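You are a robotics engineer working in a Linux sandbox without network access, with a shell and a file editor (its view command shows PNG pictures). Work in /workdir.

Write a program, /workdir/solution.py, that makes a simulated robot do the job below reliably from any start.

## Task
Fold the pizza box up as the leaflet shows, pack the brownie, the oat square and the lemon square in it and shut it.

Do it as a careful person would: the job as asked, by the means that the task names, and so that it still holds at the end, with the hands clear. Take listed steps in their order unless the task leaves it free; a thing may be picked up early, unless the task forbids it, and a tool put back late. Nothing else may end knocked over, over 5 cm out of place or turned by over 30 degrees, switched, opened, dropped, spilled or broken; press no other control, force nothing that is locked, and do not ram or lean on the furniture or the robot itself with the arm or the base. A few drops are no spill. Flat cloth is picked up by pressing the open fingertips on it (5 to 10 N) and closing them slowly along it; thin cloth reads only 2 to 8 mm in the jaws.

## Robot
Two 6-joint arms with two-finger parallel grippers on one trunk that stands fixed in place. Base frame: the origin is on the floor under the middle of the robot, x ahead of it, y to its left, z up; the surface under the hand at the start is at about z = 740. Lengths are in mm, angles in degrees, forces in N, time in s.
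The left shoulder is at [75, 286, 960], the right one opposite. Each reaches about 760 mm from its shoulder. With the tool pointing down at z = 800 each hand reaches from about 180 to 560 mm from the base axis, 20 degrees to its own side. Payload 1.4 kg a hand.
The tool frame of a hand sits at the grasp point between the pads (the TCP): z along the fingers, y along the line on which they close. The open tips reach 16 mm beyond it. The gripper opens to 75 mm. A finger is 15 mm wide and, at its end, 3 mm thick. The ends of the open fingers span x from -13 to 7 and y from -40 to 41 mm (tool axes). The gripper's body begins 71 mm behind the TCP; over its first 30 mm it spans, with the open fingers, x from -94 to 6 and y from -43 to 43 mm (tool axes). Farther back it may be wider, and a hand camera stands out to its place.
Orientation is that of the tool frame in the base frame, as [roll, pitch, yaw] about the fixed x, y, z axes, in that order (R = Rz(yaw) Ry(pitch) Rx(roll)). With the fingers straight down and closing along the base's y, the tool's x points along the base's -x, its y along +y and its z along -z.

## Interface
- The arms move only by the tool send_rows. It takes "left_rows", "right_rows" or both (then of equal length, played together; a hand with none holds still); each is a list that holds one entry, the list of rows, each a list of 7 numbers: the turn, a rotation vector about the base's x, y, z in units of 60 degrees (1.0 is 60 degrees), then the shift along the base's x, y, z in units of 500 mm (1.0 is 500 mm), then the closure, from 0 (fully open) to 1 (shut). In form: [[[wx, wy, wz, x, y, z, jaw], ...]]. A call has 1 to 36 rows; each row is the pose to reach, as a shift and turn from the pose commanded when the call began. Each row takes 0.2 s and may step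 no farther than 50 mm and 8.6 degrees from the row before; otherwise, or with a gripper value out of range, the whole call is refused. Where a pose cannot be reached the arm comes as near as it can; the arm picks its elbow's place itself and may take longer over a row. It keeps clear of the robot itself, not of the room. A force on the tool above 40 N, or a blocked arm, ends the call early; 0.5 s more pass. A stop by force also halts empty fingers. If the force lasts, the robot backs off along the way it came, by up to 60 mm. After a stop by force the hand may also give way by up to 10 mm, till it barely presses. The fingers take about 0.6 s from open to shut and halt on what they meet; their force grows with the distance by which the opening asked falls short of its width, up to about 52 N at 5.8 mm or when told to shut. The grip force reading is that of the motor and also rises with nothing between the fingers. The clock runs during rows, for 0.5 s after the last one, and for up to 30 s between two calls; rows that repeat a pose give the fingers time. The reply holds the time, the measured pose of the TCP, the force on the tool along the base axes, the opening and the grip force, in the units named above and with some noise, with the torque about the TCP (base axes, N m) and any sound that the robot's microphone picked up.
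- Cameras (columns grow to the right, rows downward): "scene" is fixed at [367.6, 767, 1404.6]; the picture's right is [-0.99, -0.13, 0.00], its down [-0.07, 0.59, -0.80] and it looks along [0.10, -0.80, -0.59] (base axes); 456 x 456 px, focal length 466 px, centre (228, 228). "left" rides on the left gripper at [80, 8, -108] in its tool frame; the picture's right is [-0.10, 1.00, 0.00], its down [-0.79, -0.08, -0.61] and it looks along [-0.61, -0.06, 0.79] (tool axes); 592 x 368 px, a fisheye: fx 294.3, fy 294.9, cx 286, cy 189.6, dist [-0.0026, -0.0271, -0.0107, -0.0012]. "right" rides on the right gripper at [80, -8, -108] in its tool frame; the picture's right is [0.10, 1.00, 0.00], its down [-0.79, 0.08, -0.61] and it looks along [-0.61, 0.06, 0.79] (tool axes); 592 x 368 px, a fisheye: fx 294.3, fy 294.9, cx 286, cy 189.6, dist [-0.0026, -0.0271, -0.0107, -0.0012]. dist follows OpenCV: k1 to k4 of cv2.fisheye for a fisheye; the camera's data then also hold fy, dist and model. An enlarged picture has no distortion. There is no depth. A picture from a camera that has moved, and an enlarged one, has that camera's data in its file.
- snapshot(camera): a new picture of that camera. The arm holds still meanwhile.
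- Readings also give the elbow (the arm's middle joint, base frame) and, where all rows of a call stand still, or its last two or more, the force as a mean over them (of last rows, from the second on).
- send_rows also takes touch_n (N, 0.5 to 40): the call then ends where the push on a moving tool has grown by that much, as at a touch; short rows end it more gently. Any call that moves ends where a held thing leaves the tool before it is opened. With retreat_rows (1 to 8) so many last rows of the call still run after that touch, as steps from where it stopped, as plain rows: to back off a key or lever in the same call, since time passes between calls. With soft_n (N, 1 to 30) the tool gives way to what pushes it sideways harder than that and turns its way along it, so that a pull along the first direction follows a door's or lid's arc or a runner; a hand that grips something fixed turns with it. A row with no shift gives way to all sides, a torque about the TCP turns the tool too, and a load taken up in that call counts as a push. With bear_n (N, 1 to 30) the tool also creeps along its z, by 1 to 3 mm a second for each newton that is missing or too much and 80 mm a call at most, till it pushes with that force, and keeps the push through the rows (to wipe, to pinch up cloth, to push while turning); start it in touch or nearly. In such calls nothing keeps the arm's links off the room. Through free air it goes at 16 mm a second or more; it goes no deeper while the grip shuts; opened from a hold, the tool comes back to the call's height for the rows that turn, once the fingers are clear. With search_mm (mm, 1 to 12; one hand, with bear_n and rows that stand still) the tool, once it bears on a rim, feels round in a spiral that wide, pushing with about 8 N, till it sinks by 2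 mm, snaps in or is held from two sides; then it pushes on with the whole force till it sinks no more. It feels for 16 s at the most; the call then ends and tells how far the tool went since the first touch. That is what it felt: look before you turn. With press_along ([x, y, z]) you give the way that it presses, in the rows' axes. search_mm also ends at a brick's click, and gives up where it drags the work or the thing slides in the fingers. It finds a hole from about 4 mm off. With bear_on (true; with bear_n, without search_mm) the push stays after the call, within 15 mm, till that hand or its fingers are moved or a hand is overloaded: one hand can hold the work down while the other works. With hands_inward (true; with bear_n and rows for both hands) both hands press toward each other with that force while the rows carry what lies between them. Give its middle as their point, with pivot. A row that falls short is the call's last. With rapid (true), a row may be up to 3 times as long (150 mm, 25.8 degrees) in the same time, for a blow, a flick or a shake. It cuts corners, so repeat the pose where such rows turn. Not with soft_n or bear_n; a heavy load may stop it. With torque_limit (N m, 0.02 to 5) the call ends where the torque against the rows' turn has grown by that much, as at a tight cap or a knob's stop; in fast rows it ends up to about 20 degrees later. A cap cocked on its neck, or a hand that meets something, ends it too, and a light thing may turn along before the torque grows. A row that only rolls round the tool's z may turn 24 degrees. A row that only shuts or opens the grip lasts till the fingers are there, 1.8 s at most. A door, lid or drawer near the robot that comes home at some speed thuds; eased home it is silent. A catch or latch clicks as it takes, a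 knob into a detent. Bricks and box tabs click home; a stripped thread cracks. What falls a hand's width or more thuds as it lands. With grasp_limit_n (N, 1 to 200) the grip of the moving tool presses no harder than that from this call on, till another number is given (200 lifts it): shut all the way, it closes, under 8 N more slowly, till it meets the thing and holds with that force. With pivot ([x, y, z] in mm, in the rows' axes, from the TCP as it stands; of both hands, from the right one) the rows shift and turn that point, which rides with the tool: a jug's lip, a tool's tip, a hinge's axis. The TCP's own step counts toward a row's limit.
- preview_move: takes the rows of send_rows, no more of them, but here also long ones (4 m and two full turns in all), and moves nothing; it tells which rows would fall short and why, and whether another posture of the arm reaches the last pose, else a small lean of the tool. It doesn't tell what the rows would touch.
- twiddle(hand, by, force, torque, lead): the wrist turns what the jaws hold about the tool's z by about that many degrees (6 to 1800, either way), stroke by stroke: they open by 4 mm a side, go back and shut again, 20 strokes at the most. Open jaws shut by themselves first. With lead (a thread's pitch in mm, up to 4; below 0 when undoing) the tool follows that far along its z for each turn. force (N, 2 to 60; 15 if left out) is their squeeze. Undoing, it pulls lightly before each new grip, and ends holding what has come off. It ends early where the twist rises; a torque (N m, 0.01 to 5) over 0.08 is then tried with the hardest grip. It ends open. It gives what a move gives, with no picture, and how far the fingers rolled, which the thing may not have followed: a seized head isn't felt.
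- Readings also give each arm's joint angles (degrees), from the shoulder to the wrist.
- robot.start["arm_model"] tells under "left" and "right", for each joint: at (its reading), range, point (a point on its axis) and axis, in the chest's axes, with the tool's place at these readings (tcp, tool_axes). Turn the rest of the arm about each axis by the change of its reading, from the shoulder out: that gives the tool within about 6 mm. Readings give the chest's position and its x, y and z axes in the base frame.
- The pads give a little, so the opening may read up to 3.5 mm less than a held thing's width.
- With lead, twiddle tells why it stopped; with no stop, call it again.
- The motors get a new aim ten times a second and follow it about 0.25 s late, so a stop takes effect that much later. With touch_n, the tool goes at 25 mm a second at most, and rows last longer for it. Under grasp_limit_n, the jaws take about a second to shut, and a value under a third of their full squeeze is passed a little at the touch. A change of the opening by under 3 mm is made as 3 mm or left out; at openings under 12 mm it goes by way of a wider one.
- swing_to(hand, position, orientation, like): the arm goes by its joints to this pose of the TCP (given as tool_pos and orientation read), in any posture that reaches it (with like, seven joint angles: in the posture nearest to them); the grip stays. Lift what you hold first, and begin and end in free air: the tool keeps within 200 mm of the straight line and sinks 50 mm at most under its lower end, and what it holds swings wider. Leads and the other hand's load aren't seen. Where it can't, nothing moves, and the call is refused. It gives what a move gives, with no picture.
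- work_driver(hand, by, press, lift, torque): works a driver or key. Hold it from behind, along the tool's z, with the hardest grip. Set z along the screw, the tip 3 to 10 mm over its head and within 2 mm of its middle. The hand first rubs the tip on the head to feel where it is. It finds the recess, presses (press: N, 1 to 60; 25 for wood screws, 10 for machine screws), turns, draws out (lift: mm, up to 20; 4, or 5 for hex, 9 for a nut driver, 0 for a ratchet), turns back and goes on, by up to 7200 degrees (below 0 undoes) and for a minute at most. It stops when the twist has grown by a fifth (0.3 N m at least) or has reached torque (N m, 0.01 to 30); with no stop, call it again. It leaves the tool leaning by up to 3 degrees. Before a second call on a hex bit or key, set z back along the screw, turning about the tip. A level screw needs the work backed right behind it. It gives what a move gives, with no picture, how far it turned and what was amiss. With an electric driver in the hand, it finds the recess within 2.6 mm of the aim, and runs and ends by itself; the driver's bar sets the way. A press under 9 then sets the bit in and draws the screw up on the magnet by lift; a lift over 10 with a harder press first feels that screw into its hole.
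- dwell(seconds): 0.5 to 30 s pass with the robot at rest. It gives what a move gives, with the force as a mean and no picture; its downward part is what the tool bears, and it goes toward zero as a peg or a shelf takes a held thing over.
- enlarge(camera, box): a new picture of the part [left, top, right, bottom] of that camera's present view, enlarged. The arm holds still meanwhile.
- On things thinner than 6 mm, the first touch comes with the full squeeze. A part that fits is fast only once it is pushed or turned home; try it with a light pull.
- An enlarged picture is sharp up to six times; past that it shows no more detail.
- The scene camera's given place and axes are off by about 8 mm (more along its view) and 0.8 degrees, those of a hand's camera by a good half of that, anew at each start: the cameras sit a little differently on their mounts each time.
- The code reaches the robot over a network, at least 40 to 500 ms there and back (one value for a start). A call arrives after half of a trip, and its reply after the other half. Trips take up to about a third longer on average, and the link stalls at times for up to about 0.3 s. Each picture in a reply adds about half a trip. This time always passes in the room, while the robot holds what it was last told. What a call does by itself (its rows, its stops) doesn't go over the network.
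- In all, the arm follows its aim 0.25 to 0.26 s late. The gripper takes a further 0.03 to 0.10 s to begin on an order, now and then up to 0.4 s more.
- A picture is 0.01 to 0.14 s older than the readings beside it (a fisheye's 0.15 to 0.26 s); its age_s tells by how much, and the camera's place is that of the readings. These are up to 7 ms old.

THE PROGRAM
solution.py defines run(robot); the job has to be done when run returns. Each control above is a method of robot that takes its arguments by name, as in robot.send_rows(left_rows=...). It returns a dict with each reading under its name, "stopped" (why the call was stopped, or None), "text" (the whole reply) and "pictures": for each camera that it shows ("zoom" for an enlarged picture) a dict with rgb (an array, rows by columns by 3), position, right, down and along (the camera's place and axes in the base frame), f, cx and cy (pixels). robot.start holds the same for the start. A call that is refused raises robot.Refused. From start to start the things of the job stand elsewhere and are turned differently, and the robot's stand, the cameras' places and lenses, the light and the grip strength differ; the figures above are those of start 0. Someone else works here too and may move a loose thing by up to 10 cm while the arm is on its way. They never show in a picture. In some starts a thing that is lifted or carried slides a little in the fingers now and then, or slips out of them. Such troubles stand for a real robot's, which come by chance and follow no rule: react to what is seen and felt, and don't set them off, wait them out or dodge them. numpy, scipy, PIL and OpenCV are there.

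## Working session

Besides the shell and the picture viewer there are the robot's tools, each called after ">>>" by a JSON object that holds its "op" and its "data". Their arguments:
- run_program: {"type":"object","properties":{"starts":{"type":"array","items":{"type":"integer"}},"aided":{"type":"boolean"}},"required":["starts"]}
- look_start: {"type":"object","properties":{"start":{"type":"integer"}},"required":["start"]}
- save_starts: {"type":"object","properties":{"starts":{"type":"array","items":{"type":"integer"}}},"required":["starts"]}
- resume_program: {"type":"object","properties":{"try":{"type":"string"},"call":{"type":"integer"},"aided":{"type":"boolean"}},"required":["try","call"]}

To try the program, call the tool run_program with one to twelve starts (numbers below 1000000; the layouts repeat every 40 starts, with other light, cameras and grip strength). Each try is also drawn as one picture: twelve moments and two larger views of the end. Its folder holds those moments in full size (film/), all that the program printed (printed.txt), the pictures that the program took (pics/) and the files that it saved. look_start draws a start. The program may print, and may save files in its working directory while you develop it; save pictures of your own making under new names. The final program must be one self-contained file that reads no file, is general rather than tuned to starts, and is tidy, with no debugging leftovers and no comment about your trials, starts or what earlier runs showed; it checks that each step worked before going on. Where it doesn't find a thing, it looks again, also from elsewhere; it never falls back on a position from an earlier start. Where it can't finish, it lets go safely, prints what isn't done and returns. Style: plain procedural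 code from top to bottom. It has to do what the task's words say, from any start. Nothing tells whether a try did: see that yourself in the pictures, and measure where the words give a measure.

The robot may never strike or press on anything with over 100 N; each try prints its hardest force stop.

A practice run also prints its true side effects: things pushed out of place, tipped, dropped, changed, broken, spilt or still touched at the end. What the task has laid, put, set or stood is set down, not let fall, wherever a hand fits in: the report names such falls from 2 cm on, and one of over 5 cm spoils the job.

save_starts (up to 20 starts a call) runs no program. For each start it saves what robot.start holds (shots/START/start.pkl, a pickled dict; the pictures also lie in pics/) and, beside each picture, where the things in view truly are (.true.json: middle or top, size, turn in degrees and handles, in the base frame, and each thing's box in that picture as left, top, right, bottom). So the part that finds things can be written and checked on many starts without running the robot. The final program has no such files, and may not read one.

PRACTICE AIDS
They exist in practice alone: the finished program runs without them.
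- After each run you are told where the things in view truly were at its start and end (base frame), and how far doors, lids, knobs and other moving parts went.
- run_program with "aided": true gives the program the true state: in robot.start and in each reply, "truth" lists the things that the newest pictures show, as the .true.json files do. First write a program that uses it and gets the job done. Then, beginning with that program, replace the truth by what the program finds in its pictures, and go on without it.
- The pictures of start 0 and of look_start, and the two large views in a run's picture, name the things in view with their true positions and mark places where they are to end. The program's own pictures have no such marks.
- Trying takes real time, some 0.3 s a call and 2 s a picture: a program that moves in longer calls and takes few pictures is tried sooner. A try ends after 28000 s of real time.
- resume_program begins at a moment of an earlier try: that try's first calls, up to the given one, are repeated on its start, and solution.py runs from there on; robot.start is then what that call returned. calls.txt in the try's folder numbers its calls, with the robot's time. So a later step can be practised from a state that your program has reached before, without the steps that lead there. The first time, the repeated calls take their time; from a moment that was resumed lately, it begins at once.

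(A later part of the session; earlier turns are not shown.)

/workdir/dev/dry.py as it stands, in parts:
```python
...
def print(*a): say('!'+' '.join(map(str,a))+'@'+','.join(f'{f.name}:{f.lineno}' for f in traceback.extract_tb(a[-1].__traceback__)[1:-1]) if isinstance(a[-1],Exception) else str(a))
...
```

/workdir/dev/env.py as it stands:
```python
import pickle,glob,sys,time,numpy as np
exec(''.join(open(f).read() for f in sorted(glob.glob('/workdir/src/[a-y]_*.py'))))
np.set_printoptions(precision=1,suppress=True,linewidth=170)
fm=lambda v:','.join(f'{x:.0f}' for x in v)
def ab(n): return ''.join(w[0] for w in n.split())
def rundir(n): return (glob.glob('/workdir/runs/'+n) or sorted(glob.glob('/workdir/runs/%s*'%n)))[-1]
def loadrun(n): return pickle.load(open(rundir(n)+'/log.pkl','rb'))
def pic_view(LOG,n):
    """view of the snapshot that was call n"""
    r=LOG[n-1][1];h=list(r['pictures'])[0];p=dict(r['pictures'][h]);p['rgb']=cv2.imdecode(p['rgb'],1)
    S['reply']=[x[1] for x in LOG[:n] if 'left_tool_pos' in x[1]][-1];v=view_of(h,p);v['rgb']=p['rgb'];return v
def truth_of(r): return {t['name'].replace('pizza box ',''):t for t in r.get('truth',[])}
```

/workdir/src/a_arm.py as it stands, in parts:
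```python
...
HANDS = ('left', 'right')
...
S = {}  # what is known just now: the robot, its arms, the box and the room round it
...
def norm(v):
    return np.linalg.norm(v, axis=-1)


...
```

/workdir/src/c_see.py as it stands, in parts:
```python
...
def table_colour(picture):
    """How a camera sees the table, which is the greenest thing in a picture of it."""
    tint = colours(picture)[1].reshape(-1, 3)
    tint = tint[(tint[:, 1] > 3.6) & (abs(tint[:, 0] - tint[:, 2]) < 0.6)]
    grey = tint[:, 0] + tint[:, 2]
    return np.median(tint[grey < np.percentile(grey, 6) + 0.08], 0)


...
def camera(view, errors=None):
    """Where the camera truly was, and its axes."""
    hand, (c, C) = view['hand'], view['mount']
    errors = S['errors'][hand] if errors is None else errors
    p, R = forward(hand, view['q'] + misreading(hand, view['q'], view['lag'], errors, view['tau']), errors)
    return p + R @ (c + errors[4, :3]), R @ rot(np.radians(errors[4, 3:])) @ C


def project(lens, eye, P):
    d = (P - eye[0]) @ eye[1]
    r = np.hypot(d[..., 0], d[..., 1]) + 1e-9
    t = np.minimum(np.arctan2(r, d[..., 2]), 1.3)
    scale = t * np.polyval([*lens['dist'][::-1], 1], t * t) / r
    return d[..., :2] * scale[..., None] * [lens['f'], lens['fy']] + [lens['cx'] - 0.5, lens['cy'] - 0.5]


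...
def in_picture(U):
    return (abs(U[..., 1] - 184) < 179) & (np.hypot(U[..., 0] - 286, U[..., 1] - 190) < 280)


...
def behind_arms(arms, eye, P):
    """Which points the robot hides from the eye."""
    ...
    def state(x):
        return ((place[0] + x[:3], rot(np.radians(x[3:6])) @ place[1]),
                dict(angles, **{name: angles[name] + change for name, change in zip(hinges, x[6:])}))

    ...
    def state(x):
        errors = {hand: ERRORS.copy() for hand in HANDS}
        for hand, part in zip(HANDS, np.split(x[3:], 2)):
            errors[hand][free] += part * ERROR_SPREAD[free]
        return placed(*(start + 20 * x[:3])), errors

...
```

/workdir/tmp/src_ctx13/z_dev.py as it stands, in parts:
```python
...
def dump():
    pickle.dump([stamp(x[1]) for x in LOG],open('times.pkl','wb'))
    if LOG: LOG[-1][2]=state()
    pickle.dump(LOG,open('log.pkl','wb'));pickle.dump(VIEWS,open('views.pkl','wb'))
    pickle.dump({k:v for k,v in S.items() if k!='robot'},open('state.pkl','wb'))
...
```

```bash
cd /workdir; cat >> dev/env.py <<'E'
def openrun(run):
    """log and recorded views of a run, with S set up"""
    d=rundir(run);L=pickle.load(open(d+'/log.pkl','rb'));V=pickle.load(open(d+'/views.pkl','rb'))
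    S.clear();S.update(pickle.load(open(d+'/state.pkl','rb')))
    if 'balance' not in S:
        st=pickle.load(open('/workdir/shots/%s/start.pkl'%d.split('start')[1],'rb'));S['balance']={h:table_colour(st['pictures'][h]) for h in HANDS}
    return L,V
def view_at(L,n):
    st=L[n-1][2]
    if st: S.update({k:v for k,v in st.items() if k in HANDS or k=='errors'})
    return pic_view(L,n)
E
cat > tmp/t34.py <<'E'
exec(open('dev/env.py').read())
D=[]
for d in sorted(glob.glob('runs/061_*')+glob.glob('runs/070_*')):
    run=d[5:];L,V=openrun(run)
    for r in V:
        if r['kind'] in('cakes','cake'):
            calls=r.get('calls') or [r['call']]
            vs=[view_at(L,n) for n in calls]
            for v in vs:
                v['eye']=camera(v)
                for k in ('warmth','shade','table','card'): v.pop(k)
                v['tint']=v['tint'].astype('f2')
            T=r['truth'];g=np.r_[r['state'].get('gauge',np.zeros(3))[:2],0]
            C={n:(np.array([*T[n]['centre'][:2],T[n]['foot_top_z'][1]])+g,T[n]['yaw']) for n in('brownie','oat square','lemon square') if n in T}
            D.append(dict(run=run,kind=r['kind'],views=vs,cakes=C,at=r.get('at'),place=r['state']['place'],angles=r['state']['angles'],errors=r['state']['errors']))
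pickle.dump(D,open('tmp/cakes.pkl','wb'));print([(x['run'],x['kind'][-1],len(x['views'])) for x in D])
E
timeout 300 python tmp/t34.py | cut -c1-1500; cat > tmp/t35.py <<'E'
exec(open('dev/env.py').read())
D=[x for x in pickle.load(open('tmp/cakes.pkl','rb')) if x['kind']=='cakes' and len(x['views'])==4]
rows=[]
for x in D[:6]:
    c=x['cakes']['oat square'][0];ax=np.arange(-170,171,1.25);P=np.dstack([*np.meshgrid(-ax,-ax[20:-20],indexing='ij'),np.zeros((len(ax),len(ax)-40))])+c
    rows.append(np.vstack([cv2.remap(v['rgb'],project(v['lens'],v['eye'],P).astype('f4'),None,1)[...,::-1] for v in x['views']]))
cv2.imwrite('tmp/a.png',np.hstack(rows))
E
timeout 100 python tmp/t35.py
```

```text
[('061_start1', 's', 4), ('061_start1', 'e', 1), ('061_start1', 'e', 1), ('061_start1', 'e', 1), ('061_start10', 's', 4), ('061_start10', 'e', 1), ('061_start10', 'e', 1), ('061_start10', 'e', 1), ('061_start20', 's', 4), ('061_start20', 'e', 1), ('061_start20', 'e', 1), ('061_start20', 'e', 1), ('061_start20', 's', 4), ('061_start20', 'e', 1), ('061_start20', 's', 4), ('061_start20', 'e', 1), ('061_start20', 'e', 1), ('061_start20', 'e', 1), ('061_start20', 's', 2), ('061_start24', 's', 4), ('061_start24', 'e', 1), ('061_start27', 's', 4), ('061_start27', 'e', 1), ('061_start27', 'e', 1), ('061_start27', 'e', 1), ('061_start3', 's', 4), ('061_start3', 'e', 1), ('061_start3', 'e', 1), ('061_start3', 'e', 1), ('061_start3', 's', 4), ('061_start3', 'e', 1), ('061_start34', 's', 4), ('061_start34', 'e', 1), ('061_start34', 'e', 1), ('061_start34', 'e', 1), ('061_start36', 's', 4), ('061_start36', 'e', 1), ('061_start36', 'e', 1), ('061_start36', 'e', 1), ('061_start39', 's', 4), ('061_start39', 'e', 1), ('061_start6', 's', 4), ('061_start6', 'e', 1), ('061_start6', 'e', 1), ('070_start13',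 's', 4), ('070_start13', 'e', 1), ('070_start13', 'e', 1), ('070_start13', 'e', 1), ('070_start13', 's', 4), ('070_start13', 'e', 1), ('070_start13', 's', 4), ('070_start13', 'e', 1), ('070_start13', 's', 4), ('070_start13', 'e', 1), ('070_start13', 's', 4), ('070_start13', 'e', 1), ('070_start13', 's', 4), ('070_start13', 'e', 1), ('070_start13', 's', 4), ('070_start13', 'e', 1), ('070_start1
```

View /workdir/tmp/a.png

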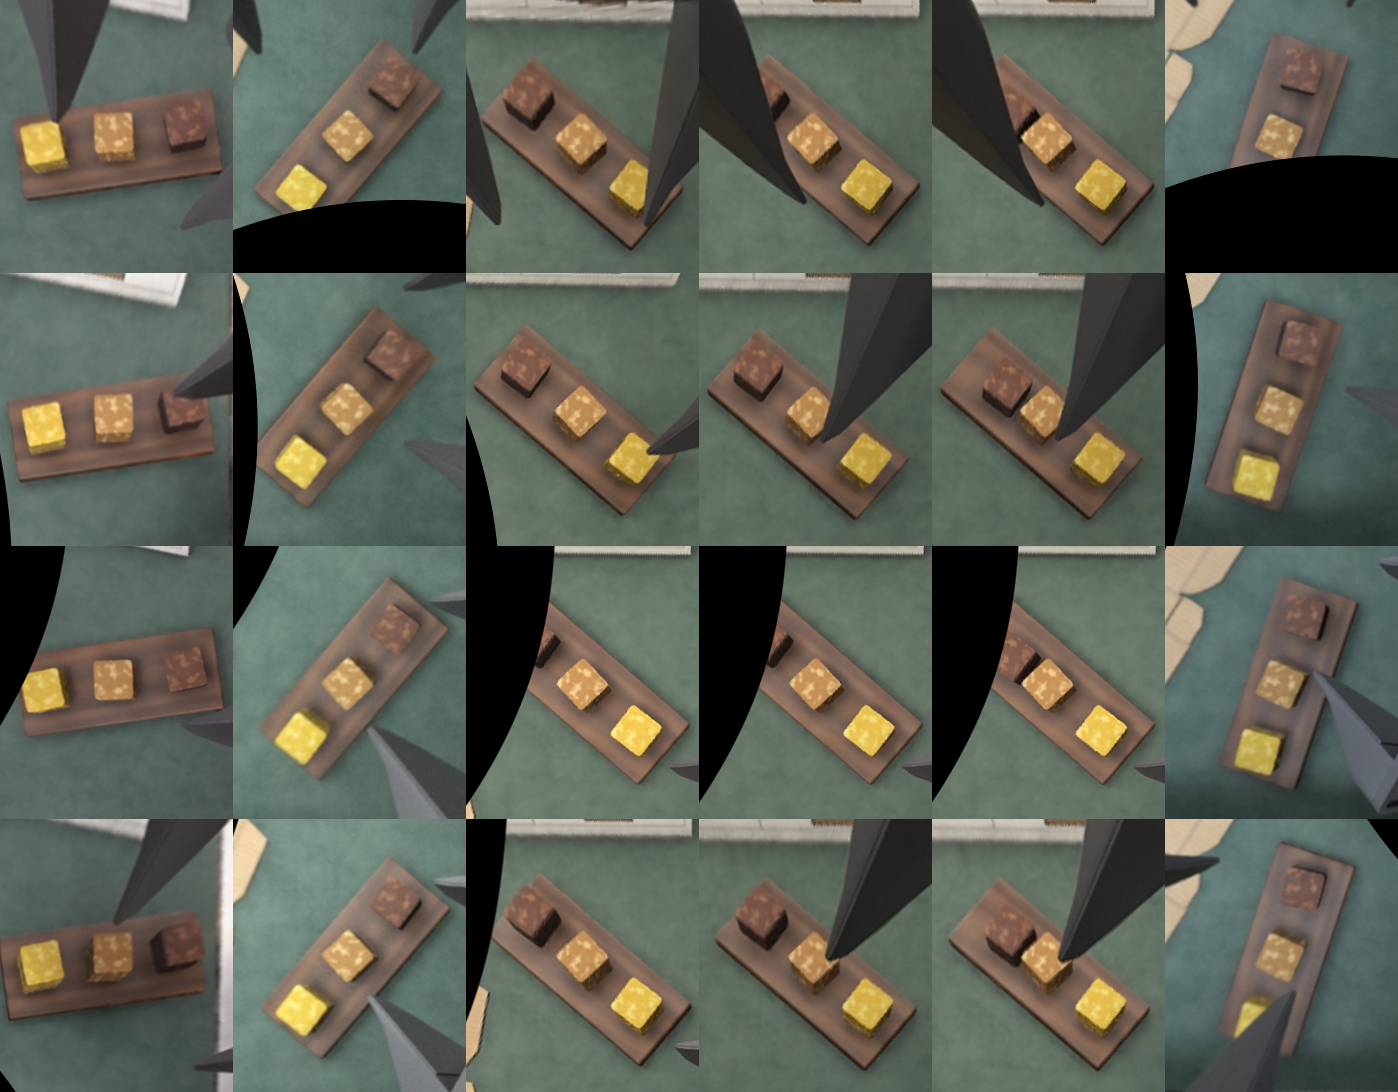

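```bash
cd /workdir; cat > tmp/t35.py <<'E'
exec(open('dev/env.py').read())
D=pickle.load(open('tmp/cakes.pkl','rb'))
def rect(v,c,r=60,st=1):
    ax=np.arange(-r,r,st);P=np.dstack([*np.meshgrid(-ax,-ax,indexing='ij'),np.zeros((len(ax),len(ax)))])+c
    return cv2.remap(v['rgb'],project(v['lens'],v['eye'],P).astype('f4'),None,1)[...,::-1]
T=[rect(x['views'][0],x['at']) for x in D if x['kind']=='cake'][:44];T+=[0*T[0]]*(44-len(T))
B=[rect(v,x['place'][0]+[0,0,22],110,1) for x in D if x['kind']=='cakes' and len(x['views'])==2 for v in x['views']][:6];B+=[0*B[0]]*(6-len(B))
cv2.imwrite('tmp/a.png',np.vstack([np.hstack(T[i:i+11]) for i in range(0,44,11)]+[np.hstack(B)]))
print([(x['run'],[round(c[0][2]) for c in x['cakes'].values()]) for x in D if len(x['views'])==2])
E
timeout 100 python tmp/t35.py
```

```text
[('061_start20', [762, 762, 762]), ('070_start34', [762, 762, 762]), ('070_start36', [762, 762, 762]), ('070_start39', [762, 762, 762])]
```

View /workdir/tmp/a.png

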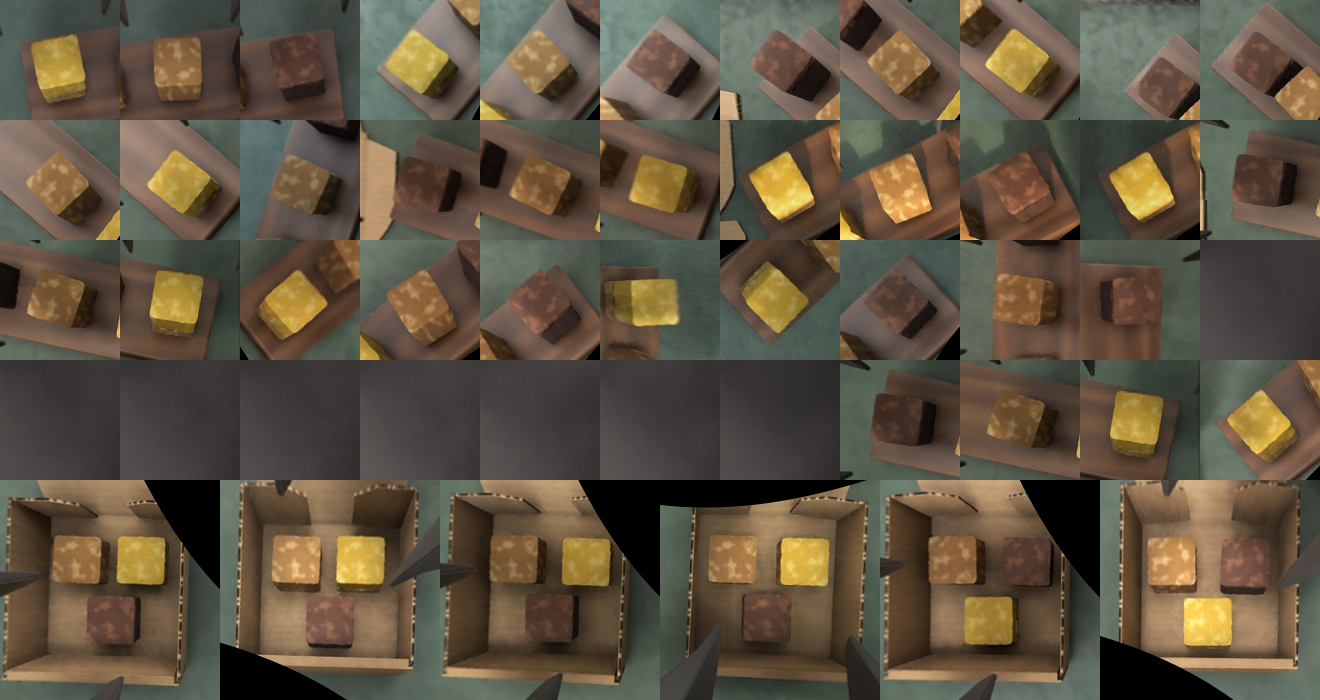

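```bash
cd /workdir; cat tmp/dry1.txt | cut -c1-600; cat > tmp/det.py <<'E'
CAKE=42.0
CAKE_BLUES = {'brownie': (-0.19, 0.1), 'oat square': (-0.48, -0.19), 'lemon square': (-1.2, -0.48)}
def squareness(view, P):
    """For each turn, how much each point of a level grid looks like the middle of a cake's top; its colour; whether it is seen."""
    eye = camera(view)
    U = project(view['lens'], eye, P)
    tint = cv2.remap(view['tint'], U.astype('f4'), None, cv2.INTER_LINEAR)
    seen = in_picture(U) & ~behind_arms(view['arms'], eye[0], P.reshape(-1, 3)).reshape(U.shape[:2])
    seen = cv2.blur(seen.astype('f4'), (27, 27)) > 0.9
    red = tint[..., 0] + tint[..., 2] 
    mottle = cv2.blur(np.minimum(abs(red - cv2.GaussianBlur(red, (0, 0), 2.2)), 0.04), (19, 19))
    warm = cv2.blur((tint[..., 0] > 0.2).astype('f4'), (21, 21))
    inside = seen * np.clip(5 * warm - 3.8, 0, 1) * np.clip(mottle / M1 - M0, 0, 1)
    scores, middle = [], (len(P) - 1) / 2
    for yaw in range(0, 90, 6):
        M = cv2.getRotationMatrix2D((middle, middle), -yaw, 1)
        turned, sides = cv2.warpAffine(tint * np.float32(WT), M, seen.shape), 1
        for axis, kernel in enumerate(((22, 1), (1, 22))):
            line = cv2.blur(turned, kernel)
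            change = norm(np.roll(line, 1, axis) - np.roll(line, -1, axis))
            change = change / (change + C0)
            sides = sides * np.roll(change, HALF, axis) * np.roll(change, -HALF, axis)
        scores.append(inside * cv2.warpAffine(sides ** 0.25, M, seen.shape, flags=cv2.INTER_LINEAR | cv2.WARP_INVERSE_MAP))
    return np.array(scores), seen * cv2.blur(tint[..., 1], (19, 19)), seen, mottle
WT=[2,1.5,1];C0=.12;M1=.008;M0=.6;HALF=14
def grid(middle,radius,top):
    axis = np.arange(-radius, radius + 1, 1.5)
    return np.dstack(np.meshgrid(middle[0] + axis, middle[1] + axis, [top], indexing='ij'))
E
cat > tmp/t36.py <<'E'
exec(open('dev/env.py').read());exec(open('tmp/det.py').read())
D=pickle.load(open('tmp/cakes.pkl','rb'))
R={n:[] for n in CAKE_BLUES};BG=[]
for x in D:
    if x['kind']!='cakes' or x['run']=='070_start13' and len(R['brownie'])>44: continue
    S['errors']=x['errors']
    for v in x['views']:
        v['tint']=v['tint'].astype('f4')
        for n,(c,yaw) in x['cakes'].items():
            P=grid(c,48,c[2]);sc,blue,seen,mot=squareness(v,P)
            if not seen[32,32]: continue
            k=np.unravel_index(sc.argmax(),sc.shape);R[n].append([sc.max(),blue[32,32],mot[32,32]*10,*(P[k[1:]]-c)[:2]/10,((6*k[0]-yaw+45)%90-45)/10,len(x['views'])])
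np.set_printoptions(precision=2)
for n,r in R.items(): r=np.array(r);print(n,len(r));print(np.percentile(r,[0,10,50,90,100],0))
E
timeout 400 python tmp/t36.py
```

```text
Traceback (most recent call last):
  File "/workdir/dev/dry.py", line 75, in <module>
    S['cameras']={h:(v['lens'],v['mount']) for h in HANDS for v in[view_of(h,st['pictures'][h])]};world();say(f"[{s}] {fm(spot_of(S['place']))} e{S['edge']:.0f}")
                                                                   ~~~~~~~^^^^^^^^^^^^^^^^^^^^^
  File "<string>", line 652, in view_of
KeyError: 'balance'
brownie 61
[[ 0.43 -0.2   0.15 -4.2  -4.65 -4.5   2.  ]
 [ 0.47 -0.18  0.19 -3.75 -4.05 -3.2   2.  ]
 [ 0.57 -0.07  0.22 -2.55 -2.7   0.3   4.  ]
 [ 0.65 -0.06  0.24  2.4   3.3   3.7   4.  ]
 [ 0.72 -0.06  0.25  4.8   4.5   4.3   4.  ]]
oat square 65
[[ 0.51 -0.46  0.15 -4.35 -4.2  -4.4   2.  ]
 [ 0.56 -0.37  0.17 -3.45 -3.54 -3.06  2.  ]
 [ 0.59 -0.34  0.19 -1.35 -1.8   0.7   4.  ]
 [ 0.66 -0.33  0.2   2.7   1.59  4.1   4.  ]
 [ 0.73 -0.32  0.22  3.6   4.5   4.4   4.  ]]
lemon square 58
[[ 0.57 -0.75  0.04 -4.8  -4.8  -4.5   2.  ]
 [ 0.59 -0.72  0.07 -3.6  -3.65 -3.43  2.  ]
 [ 0.63 -0.69  0.1  -1.27  0.08  1.6   4.  ]
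 [ 0.69 -0.66  0.12  3.44  3.05  3.93  4.  ]
 [ 0.71 -0.64  0.16  4.65  4.2   4.4   4.  ]]
```

```bash
cd /workdir; sed -i "s/    S\['cameras'\]={h:(v/    S['balance']={h:table_colour(st['pictures'][h]) for h in HANDS};S['cameras']={h:(v/" dev/dry.py; (timeout 900 python dev/dry.py 1-7 2 13 17 21 39 > tmp/dry1.txt 2>&1 &) ; python - <<'E'
s=open('/workdir/tmp/det.py').read()
s=s.replace("""    red = tint[..., 0] + tint[..., 2] 
    mottle = cv2.blur(np.minimum(abs(red - cv2.GaussianBlur(red, (0, 0), 2.2)), 0.04), (19, 19))""","""    shades = tint[..., :2] + tint[..., 2:]
    mottle = cv2.blur(np.minimum(abs(shades - cv2.GaussianBlur(shades, (0, 0), 2.2)), 0.04), (17, 17)).max(2)""")
s=s.replace("M, seen.shape), 1","M, seen.shape, borderMode=cv2.BORDER_REPLICATE), 1")
open('/workdir/tmp/det.py','w').write(s)
s=open('/workdir/tmp/t36.py').read()
s=s.replace("P=grid(c,48,c[2]);sc,blue,seen,mot=squareness(v,P)","P=grid(c,78,c[2]);sc,blue,seen,mot=squareness(v,P);m=slice(20,-20);P=P[m,m];sc=sc[:,m,m];blue=blue[m,m];seen=seen[m,m];mot=mot[m,m];far=norm(P-c)>12;bg=(sc.max(0)*far).max()")
s=s.replace("len(x['views'])])","bg/sc.max()])")
open('/workdir/tmp/t36.py','w').write(s)
E
timeout 400 python tmp/t36.py
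```

```text
brownie 61
[[ 0.43 -0.2   0.15 -4.8  -4.8  -3.9   0.93]
 [ 0.46 -0.18  0.18 -4.5  -4.5  -1.7   1.  ]
 [ 0.54 -0.07  0.21 -2.55 -2.7  -0.1   1.  ]
 [ 0.67 -0.06  0.24  3.75  3.6   2.    1.  ]
 [ 0.72 -0.06  0.25  4.8   4.8   4.4   1.  ]]
oat square 65
[[ 0.51 -0.46  0.28 -4.8  -4.35 -3.2   0.87]
 [ 0.53 -0.37  0.28 -3.54 -3.6  -1.42  0.9 ]
 [ 0.58 -0.34  0.3  -0.15  0.3   0.2   0.99]
 [ 0.64 -0.33  0.31  1.47  4.44  1.1   1.  ]
 [ 0.69 -0.32  0.32  4.65  4.8   3.5   1.  ]]
lemon square 58
[[ 0.54 -0.75  0.25 -4.8  -4.65 -3.3   0.87]
 [ 0.59 -0.72  0.27 -1.05 -0.6  -1.66  0.92]
 [ 0.63 -0.69  0.29 -0.15  0.3   0.75  0.97]
 [ 0.66 -0.66  0.31  1.07  1.1   1.72  1.  ]
 [ 0.71 -0.64  0.33  4.8   4.8   3.4   1.  ]]
```

```bash
cd /workdir; cat > tmp/t37.py <<'E'
exec(open('dev/env.py').read());exec(open('tmp/det.py').read())
D=[x for x in pickle.load(open('tmp/cakes.pkl','rb')) if len(x['views'])==4]
cols=[]
for x,i in ((D[0],1),(D[1],2),(D[5],3),(D[7],0),(D[9],1),(D[-1],1)):
    S['errors']=x['errors'];v=x['views'][i];v['tint']=v['tint'].astype('f4');P=grid(x['cakes']['oat square'][0],165,771)
    sc,blue,seen,mot=squareness(v,P);g=lambda a:np.dstack([np.clip(a*255,0,255).astype('u1')]*3)
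    cols.append(np.vstack([cv2.remap(v['rgb'],project(v['lens'],v['eye'],P).astype('f4'),None,1)[...,::-1],g(sc.max(0)*1.4),g(mot*30)]))
cv2.imwrite('tmp/a.png',np.hstack(cols))
E
timeout 400 python tmp/t37.py
```

```text
(no output)
```

View /workdir/tmp/a.png

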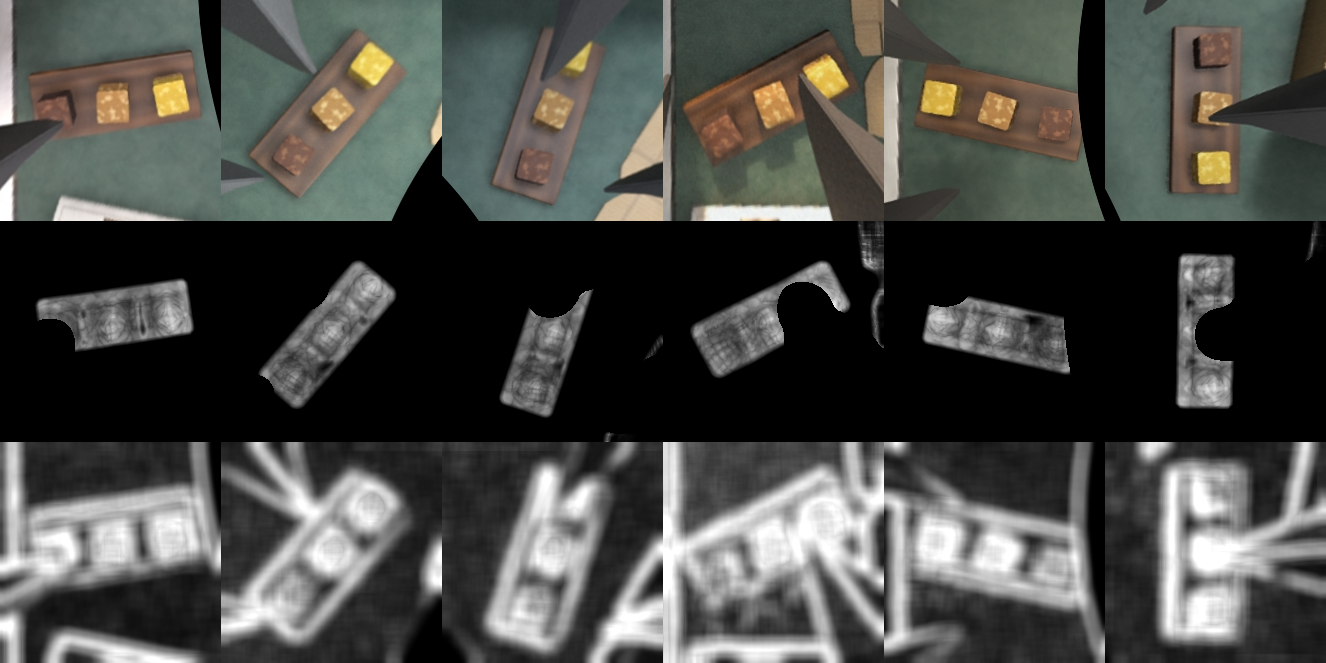

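```bash
cd /workdir; python - <<'E'
s=open('/workdir/tmp/det.py').read()
a=s.index("    shades =");b=s.index("    warm =")
s=s[:a]+"""    shades = cv2.GaussianBlur(tint[..., :2] + tint[..., 2:], (0, 0), SG)
    xx, xy, yy = (cv2.Sobel(shades, -1, a, 2 - a) / 4 for a in range(3))
    spots = np.clip((-(xx + yy) / 2 - 1.2 * np.hypot((xx - yy) / 2, xy)) / M1 - M0, 0, 1).max(2)
    mottle = cv2.blur(spots, (23, 23))
"""+s[b:]
s=s.replace("np.clip(mottle / M1 - M0, 0, 1)","np.clip(mottle / M2, 0, 1)")
a=s.index("        for axis, kernel");b=s.index("            sides = sides *")
s=s[:a]+"""        slopes = [(v * v).sum(2) for v in np.gradient(turned, axis=(0, 1))]
        for axis, kernel in enumerate(((22, 1), (1, 22))):
            change = cv2.blur(np.maximum(slopes[axis] - 5 * slopes[1 - axis], 0) / (sum(slopes) + C0 ** 2), kernel) + 0.03
"""+s[b:]
s=s.replace("C0=.12;M1=.008;M0=.6","C0=.02;M1=.004;M0=.5;M2=.06;SG=1.0")
open('/workdir/tmp/det.py','w').write(s)
E
sed -i 's/g(mot\*30)/g(mot*6)/' tmp/t37.py; timeout 400 python tmp/t37.py; timeout 400 python tmp/t36.py; cut -c1-500 tmp/dry1.txt
```

```text
brownie 61
[[ 0.32 -0.2   0.86 -4.35 -4.2  -0.6   0.65]
 [ 0.36 -0.18  1.01 -0.6  -0.45 -0.3   0.72]
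 [ 0.41 -0.07  1.23 -0.15  0.3   0.1   0.89]
 [ 0.55 -0.06  1.45  1.65  1.05  0.5   1.  ]
 [ 0.66 -0.06  1.55  3.45  4.65  0.9   1.  ]]
oat square 65
[[ 0.39 -0.46  1.27 -0.9  -0.45 -0.4   0.58]
 [ 0.46 -0.37  1.39 -0.3   0.   -0.1   0.64]
 [ 0.52 -0.34  1.59 -0.15  0.3   0.4   0.74]
 [ 0.59 -0.33  1.74  0.15  0.45  0.7   0.91]
 [ 0.68 -0.32  1.81  0.45  0.9   0.9   0.99]]
lemon square 58
[[ 0.35 -0.75  1.24 -3.9  -4.65 -0.3   0.57]
 [ 0.5  -0.72  1.31 -0.6  -0.04 -0.2   0.65]
 [ 0.58 -0.69  1.42 -0.15  0.3   0.2   0.76]
 [ 0.67 -0.66  1.61  0.3   0.45  0.5   0.89]
 [ 0.72 -0.64  1.82  0.75  0.75  0.8   1.  ]]
```

View /workdir/tmp/a.png

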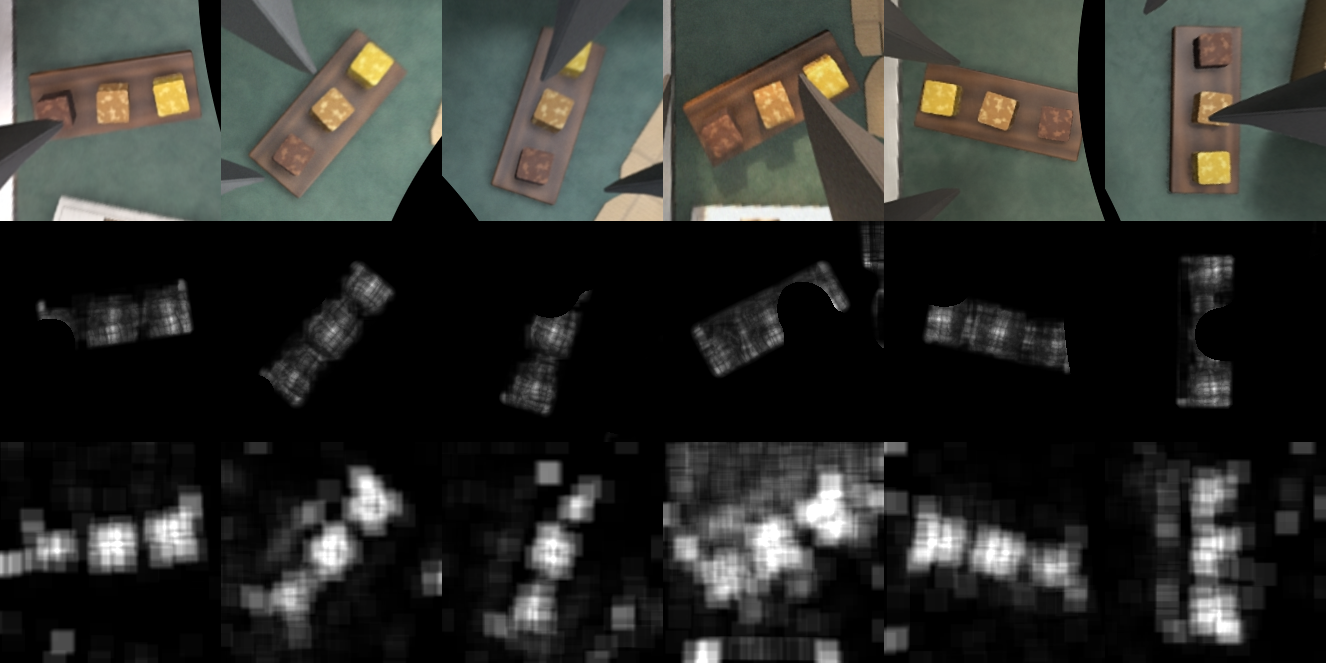

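```bash
cd /workdir; cat >> tmp/det.py <<'E'
M1=.005;M0=.7;M2=.11
def cakes_in(views, middle, radius, tops, least=0.0):
    found = {}
    for top in tops:
        P = grid(middle, radius, top)
        scores, blues, seen = (sum(part) for part in zip(*[squareness(view, P)[:3] for view in views]))
        scores, blues = scores / np.maximum(seen, min(len(views), 1.5)), blues / np.maximum(seen, 1)
        for name, (low, high) in CAKE_BLUES.items():
            own = scores * (low < blues) * (blues < high)
            k, i, j = np.unravel_index(own.argmax(), own.shape)
            if own.max() > found.get(name, [least])[0]:
                found[name] = (own.max(), P[i, j], 6 * k, (own*(norm(P-P[i,j])>12)).max(), (own*(norm(P-P[i,j])>45)).max(),seen[i,j])
    return found
E
sed -i "s/'brownie': (-0.19, 0.1), 'oat square': (-0.48, -0.19), 'lemon square': (-1.2, -0.48)/'brownie': (-0.25, 0.1), 'oat square': (-0.53, -0.25), 'lemon square': (-1.2, -0.53)/" tmp/det.py
cat > tmp/t38.py <<'E'
exec(open('dev/env.py').read());exec(open('tmp/det.py').read())
D=pickle.load(open('tmp/cakes.pkl','rb'));n13=0
for x in D:
    if x['kind']!='cakes': continue
    n13+=x['run']=='070_start13'
    if x['run']=='070_start13' and n13>2: continue
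    S['errors']=x['errors']
    for v in x['views']: v['tint']=v['tint'].astype('f4')
    t=time.process_time()
    F=cakes_in(x['views'],*(([430,min(x['place'][0][1]-300,-160)],290,(771,759)) if len(x['views'])==4 else (x['place'][0],110,(762,))))
    o=x['run'][2:].replace('_start','/')
    for n,(c,yaw) in x['cakes'].items():
        s,p,y,s2,s3,k=F[n];o+=f" | {n[0]}{c[2]-700:.0f} {s:.2f} {s2:.2f} {s3:.2f} n{k} d{fm(p-c)} {(y-yaw+45)%90-45:.0f}"
    print(o,f'{time.process_time()-t:.0f}s')
E
timeout 580 python tmp/t38.py; cut -c1-500 tmp/dry1.txt
```

```text
1/1 | b71 0.27 0.22 0.22 n3 d2,6,0 -6 | o71 0.42 0.30 0.23 n4 d4,4,0 4 | l71 0.44 0.32 0.00 n4 d4,3,0 1 6s
1/10 | b71 0.33 0.23 0.23 n4 d1,3,0 1 | o71 0.50 0.27 0.27 n4 d-0,2,0 5 | l71 0.50 0.33 0.00 n4 d0,3,0 2 5s
1/20 | b71 0.34 0.27 0.27 n3 d-2,2,0 1 | o71 0.59 0.36 0.32 n4 d-3,1,0 5 | l71 0.59 0.36 0.00 n2 d-1,3,0 2 5s
1/20 | b71 0.39 0.28 0.21 n2 d-3,2,0 1 | o71 0.55 0.39 0.27 n2 d-3,2,0 5 | l71 0.61 0.37 0.00 n4 d-2,3,0 2 6s
1/20 | b71 0.32 0.30 0.30 n2 d-1,2,0 1 | o71 0.64 0.43 0.30 n2 d-3,2,0 5 | l71 0.66 0.40 0.00 n4 d-2,3,0 2 6s
1/20 | b62 0.45 0.25 0.23 n2 d2,-1,0 2 | o62 0.51 0.37 0.32 n2 d-0,2,0 3 | l62 0.57 0.39 0.00 n2 d-1,3,0 2 0s
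1/24 | b71 0.33 0.28 0.22 n4 d-1,3,0 2 | o71 0.53 0.31 0.31 n4 d-2,2,0 0 | l71 0.54 0.36 0.00 n2 d0,2,0 -3 5s
1/27 | b71 0.25 0.21 0.21 n1 d-4,0,0 -3 | o71 0.52 0.32 0.25 n4 d-4,1,0 1 | l71 0.55 0.28 0.00 n4 d-5,1,0 4 6s
1/3 | b71 0.24 0.23 0.23 n4 d-4,4,0 -2 | o71 0.41 0.33 0.20 n3 d-0,4,0 2 | l71 0.38 0.22 0.10 n1 d12,17,-12 11 5s
1/3 | b71 0.27 0.26 0.23 n3 d-7,4,0 -2 | o71 0.39 0.27 0.26 n2 d-0,2,0 2 | l71 0.44 0.35 0.00 n2 d-0,3,0 5 5s
1/34 | b71 0.37 0.23 0.21 n4 d-0,3,0 3 | o71 0.51 0.30 0.24 n4 d2,4,0 7 | l71 0.57 0.31 0.00 n4 d1,5,0 4 5s
1/36 | b71 0.27 0.23 0.21 n4 d6,-2,0 6 | o71 0.45 0.31 0.19 n4 d-1,2,0 4 | l71 0.41 0.24 0.00 n1 d-0,2,0 1 5s
1/39 | b71 0.34 0.28 0.19 n2 d-4,11,0 3 | o71 0.41 0.30 0.23 n4 d-8,1,0 1 | l71 0.46 0.34 0.00 n3 d-10,1,0 -2 5s
1/6 | b71 0.28 0.21 0.21 n4 d0,2,0 2 | o71 0.48 0.29 0.23 n4 d-2,2,0 6 | l71 0.39 0.29 0.00 n3 d-2,2,0 3 5s
0/13 | b71 0.31 0.21 0.21 n4 d-1,5,0 5 | o71 0.43 0.34 0.25 n2 d-1,3,0 3 | l71 0.50 0.34 0.00 n2 d3,2,0 0 5s
0/13 | b62 0.18 0.14 0.14 n2 d192,-646,9 -5 | o62 0.25 0.24 0.19 n2 d-105,-219,9 1 | l71 0.56 0.40 0.00 n2 d2,2,0 0 5s
0/34 | b71 0.35 0.26 0.21 n4 d-0,4,0 3 | o71 0.52 0.32 0.24 n4 d0,4,0 1 | l71 0.57 0.32 0.00 n4 d1,4,0 4 5s
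0/34 | b62 0.43 0.25 0.25 n2 d2,1,0 8 | o62 0.47 0.32 0.29 n2 d-1,1,0 2 | l62 0.49 0.30 0.00 n2 d-2,2,0 -4 0s
0/36 | b71 0.32 0.26 0.25 n2 d-3,2,0 0 | o71 0.47 0.34 0.29 n3 d-1,3,0 4 | l71 0.56 0.34 0.00 n3 d-3,2,0 1 5s
0/36 | b71 0.24 0.22 0.12 n2 d-4,4,0 -6 | o62 0.18 0.15 0.01 n1 d-82,-70,9 0 | l62 0.15 0.00 0.00 n1 d-18,-27,-3 0 6s
0/36 | b62 0.40 0.29 0.29 n2 d-2,3,0 2 | o62 0.45 0.33 0.24 n2 d-0,-1,0 5 | l62 0.50 0.31 0.00 n2 d1,3,0 6 0s
0/39 | b71 0.34 0.24 0.24 n2 d-2,-1,0 3 | o71 0.45 0.28 0.25 n3 d-4,-4,0 1 | l71 0.46 0.30 0.00 n4 d-4,-5,0 4 5s
0/39 | b62 0.45 0.26 0.21 n2 d4,-1,0 5 | o62 0.53 0.40 0.25 n2 d-1,-1,0 -1 | l62 0.51 0.33 0.00 n2 d4,-0,0 5 0s
[2] 385,136,-58 e225 |1 drag>355,136,-58 flap('left side',):l21/n10 |2 drag>415,145,-99 drag>430,130,-99 ear(1, -1):r16/n14 drag>370,160,-99 ear(1, 1):r22/n26 |3 drag>400,150,-90 |4 drag>240,180,-90 flap('lid flap',):l13/n20 flap('right lid wing',):l10/n39 flap('right lid wing',):l10/n39 flap('right lid wing',):l10/n39 flap('right lid wing',):l10/n39 flap('left lid wing',):l10/n39 flap('left lid wing',):l10/n39 flap('left lid wing',):l10/n39 flap('left lid wing',):l10/n39 |5 drag>365,150,-90 |6 
```

```bash
cd /workdir; python - <<'E'
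s=open('/workdir/tmp/det.py').read()
a=s.index("    mottle = cv2.blur(spots");b=s.index("    scores, middle")
s=s[:a]+"""    spots = cv2.blur(spots, (11, 11))
    mottle = np.prod([np.roll(spots, shift, (0, 1)) for shift in product((-5, 5), repeat=2)], 0) ** 0.25
    red, blue = cv2.split(cv2.blur(tint[..., :2], (4, 4)))
    even = np.max([cv2.blur(((red > 0.22) & (low - 0.04 < blue) & (blue < high + 0.04)).astype('f4'), (21, 21)) for low, high in CAKE_BLUES.values()], 0)
    inside = seen * np.clip(8 * even - 6.6, 0, 1) * np.clip(mottle / M2, 0, 1)
"""+s[b:]
s=s.replace("M1=.005;M0=.7;M2=.11","M1=.005;M0=.7;M2=.1")
open('/workdir/tmp/det.py','w').write(s)
E
timeout 580 python tmp/t38.py | sed 's/ | o.*| l/ | l/' 
```

```text
1/1 | b71 0.24 0.18 0.18 n3 d0,6,0 0 | l71 0.44 0.29 0.00 n4 d4,3,0 1 5s
1/10 | b71 0.30 0.23 0.07 n4 d7,1,0 7 | l71 0.43 0.35 0.00 n4 d6,-3,0 2 5s
1/20 | b71 0.27 0.26 0.10 n3 d-13,5,0 7 | l71 0.47 0.29 0.00 n2 d1,4,0 -4 5s
1/20 | b71 0.32 0.31 0.17 n2 d-3,4,0 1 | l71 0.46 0.32 0.00 n4 d-1,3,0 2 5s
1/20 | b71 0.30 0.23 0.15 n2 d-15,7,0 1 | l71 0.50 0.29 0.00 n4 d-1,4,0 2 6s
1/20 | b62 0.46 0.28 0.16 n2 d2,3,0 2 | l62 0.57 0.22 0.00 n2 d-1,3,0 2 0s
1/24 | b71 0.34 0.24 0.05 n4 d0,2,0 -4 | l71 0.54 0.34 0.00 n2 d0,2,0 -3 6s
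1/27 | b71 0.25 0.19 0.04 n1 d-4,0,0 -3 | l71 0.55 0.24 0.00 n4 d-4,1,0 4 6s
1/3 | b71 0.25 0.23 0.08 n4 d5,-2,0 10 | l71 0.38 0.22 0.00 n1 d12,17,-12 11 5s
1/3 | b71 0.26 0.24 0.09 n3 d4,-2,0 10 | l71 0.44 0.32 0.00 n2 d1,3,0 5 6s
1/34 | b71 0.32 0.22 0.12 n4 d-0,2,0 3 | l71 0.54 0.26 0.00 n4 d1,4,0 4 6s
1/36 | b71 0.29 0.23 0.11 n4 d4,-2,0 6 | l71 0.32 0.22 0.00 n1 d6,-4,0 7 5s
1/39 | b71 0.32 0.30 0.10 n3 d-4,-4,0 -3 | l71 0.43 0.27 0.00 n3 d-10,-1,0 -2 4s
1/6 | b71 0.27 0.22 0.08 n4 d5,-1,0 8 | l71 0.31 0.21 0.00 n3 d4,-2,0 3 6s
0/13 | b71 0.27 0.19 0.11 n4 d-1,4,0 5 | l71 0.50 0.35 0.00 n2 d2,2,0 6 5s
0/13 | b62 0.12 0.09 0.09 n2 d212,-639,-3 -5 | l71 0.55 0.39 0.00 n2 d2,2,0 0 6s
0/34 | b71 0.30 0.24 0.10 n4 d-0,1,0 3 | l71 0.53 0.27 0.00 n4 d1,4,0 4 6s
0/34 | b62 0.43 0.26 0.17 n2 d2,1,0 8 | l62 0.49 0.23 0.00 n2 d-2,2,0 -4 0s
0/36 | b71 0.29 0.24 0.09 n2 d12,3,-12 12 | l71 0.39 0.25 0.00 n3 d-3,1,0 1 6sTraceback (most recent call last):
  File "/workdir/tmp/t38.py", line 13, in <module>
    s,p,y,s2,s3,k=F[n];o+=f" | {n[0]}{c[2]-700:.0f} {s:.2f} {s2:.2f} {s3:.2f} n{k} d{fm(p-c)} {(y-yaw+45)%90-45:.0f}"
                  ~^^^
KeyError: 'lemon square'
```

```bash
cd /workdir; python - <<'E'
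s=open('/workdir/tmp/det.py').read()
s=s.replace("inside = seen * np.clip(8 * even - 6.6, 0, 1) * np.clip(mottle / M2, 0, 1)","inside = seen * cv2.blur(cv2.dilate(np.clip(6 * even - 4.3, 0, 1) * np.clip(mottle / M2, 0, 1), np.ones((5, 5))), (5, 5))")
s=s.replace("((22, 1), (1, 22))","((22, AC), (AC, 22))")+"\nAC=int(sys.argv[1]);C0=float(sys.argv[2]);HALF=int(sys.argv[3])\n"
open('/workdir/tmp/det.py','w').write(s)
s=open('/workdir/tmp/t38.py').read()
s=s.replace("F=cakes_in(x['views'],*(([430,min(x['place'][0][1]-300,-160)],290,(771,759)) if len","F=cakes_in(x['views'],*((np.mean([c for c,_ in x['cakes'].values() if c[2]>765],0),170,(771,759)) if len")
s=s[:s.index("    for n,(c,yaw)")]+"""    for n,(c,yaw) in x['cakes'].items():
        if n in F and (c[2]>765)==(len(x['views'])==4):
            s,p,y,s2,s3,k=F[n];R.setdefault(n,[]).append([100*s,100*s2/s,100*s3,norm((p-c-[-1,2,0])[:2]),abs(p-c)[2],abs((y-yaw+42)%90-45)])
for n,r in R.items(): print(n,[fm(v) for v in np.percentile(r,[0,10,50,90,100],0).T])
"""
open('/workdir/tmp/t38.py','w').write('R={}\n'+s)
E
(timeout 280 python tmp/t38.py 1 .02 14 > tmp/o1.txt; timeout 280 python tmp/t38.py 1 .008 14 >> tmp/o1.txt) & (timeout 280 python tmp/t38.py 3 .02 14 > tmp/o2.txt;  timeout 280 python tmp/t38.py 1 .02 15 >> tmp/o2.txt); wait; cat tmp/o1.txt tmp/o2.txt;  cut -c1-700 tmp/dry1.txt
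```

```text
brownie ['27,27,36,44,46', '57,61,73,94,96', '1,10,14,19,28', '1,2,3,7,32', '0,0,0,0,12', '0,0,2,9,9']
oat square ['39,42,49,55,64', '55,57,68,75,79', '10,10,13,20,24', '1,1,2,6,7', '0,0,0,0,0', '0,1,2,4,6']
lemon square ['38,42,53,59,65', '49,56,63,77,80', '0,0,0,0,2', '0,1,2,6,19', '0,0,0,0,12', '0,1,2,6,8']
brownie ['29,30,41,48,50', '57,62,75,93,95', '1,12,16,22,31', '1,1,3,7,32', '0,0,0,0,12', '0,0,2,5,9']
oat square ['41,45,52,59,67', '60,61,66,78,79', '11,12,14,22,29', '1,1,2,5,7', '0,0,0,0,0', '0,1,2,4,6']
lemon square ['38,44,55,62,67', '52,58,66,80,82', '0,0,0,0,3', '0,1,2,6,19', '0,0,0,0,12', '0,1,1,3,8']
brownie ['25,28,36,42,47', '58,59,74,88,95', '1,10,14,18,27', '1,1,3,5,32', '0,0,0,0,12', '0,0,2,5,6']
oat square ['37,42,50,55,62', '58,59,68,74,81', '9,10,12,21,23', '1,1,1,5,7', '0,0,0,0,0', '0,1,2,4,4']
lemon square ['36,39,52,58,62', '51,54,64,73,79', '0,0,0,0,2', '0,0,2,6,19', '0,0,0,0,12', '0,1,1,4,8']
brownie ['35,42,53,63,73', '47,50,63,80,99', '1,12,17,22,28', '0,1,2,5,9', '0,0,0,0,0', '0,1,3,6,6']
oat square ['48,56,71,78,85', '50,50,59,68,83', '9,10,14,25,27', '0,1,1,4,6', '0,0,0,0,0', '0,1,2,4,5']
lemon square ['38,54,77,83,86', '44,44,54,67,80', '0,0,0,0,10', '0,0,2,5,12', '0,0,0,0,0', '0,1,2,5,5']
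[2] 385,136,-58 e225 |1 drag>355,136,-58 flap('left side',):l21/n10 |2 drag>415,145,-99 drag>430,130,-99 ear(1, -1):r16/n14 drag>370,160,-99 ear(1, 1):r22/n26 |3 drag>400,150,-90 |4 drag>240,180,-90 flap('lid flap',):l13/n20 flap('right lid wing',):l10/n39 flap('right lid wing',):l10/n39 flap('right lid wing',):l10/n39 flap('right lid wing',):l10/n39 flap('left lid wing',):l10/n39 flap('left lid wing',):l10/n39 flap('left lid wing',):l10/n39 flap('left lid wing',):l10/n39 |5 drag>365,150,-90 |6 ?pack_cakes.carry_cake:r room-6 apart458 ?pack_cakes.carry_cake:r room-6 apart458 ?pack_cakes.carry_cake:r room-6 apart501 ?pack_cakes.carry_cake:r room-6 apart501 ?pack_cakes.carry_cake:r room-6 apar
[13] 309,126,-96 e125 |1 drag>360,126,-96 |2 drag>365,141,-99 drag>350,126,-99 drag>365,141,-99 drag>350,81,-87 ear(-1, -1):l1/n301 drag>380,171,-99 ear(1, -1):r12/n41 drag>350,130,-99 ear(-1, 1):l24/n6 |3 drag>400,145,-90 |4 drag>240,100,-90 flap('lid flap',):l13/n42 drag>270,160,-102 flap('right lid wing',):l10/n40 flap('right lid wing',):l10/n39 flap('right lid wing',):l10/n39 flap('right lid wing',):l10/n39 flap('left lid wing',):l10/n41 flap('left lid wing',):l10/n39 flap('left lid wing',):l10/n39 flap('left lid wing',):l10/n39 |5 drag>365,150,-90 |6 ?pack_cakes.carry_cake:l room-6 apart162 ?pack_cakes.carry_cake:l room-6 apart171 ?pack_cakes.carry_cake:r room-6 apart390 ?pack_cakes.car
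```

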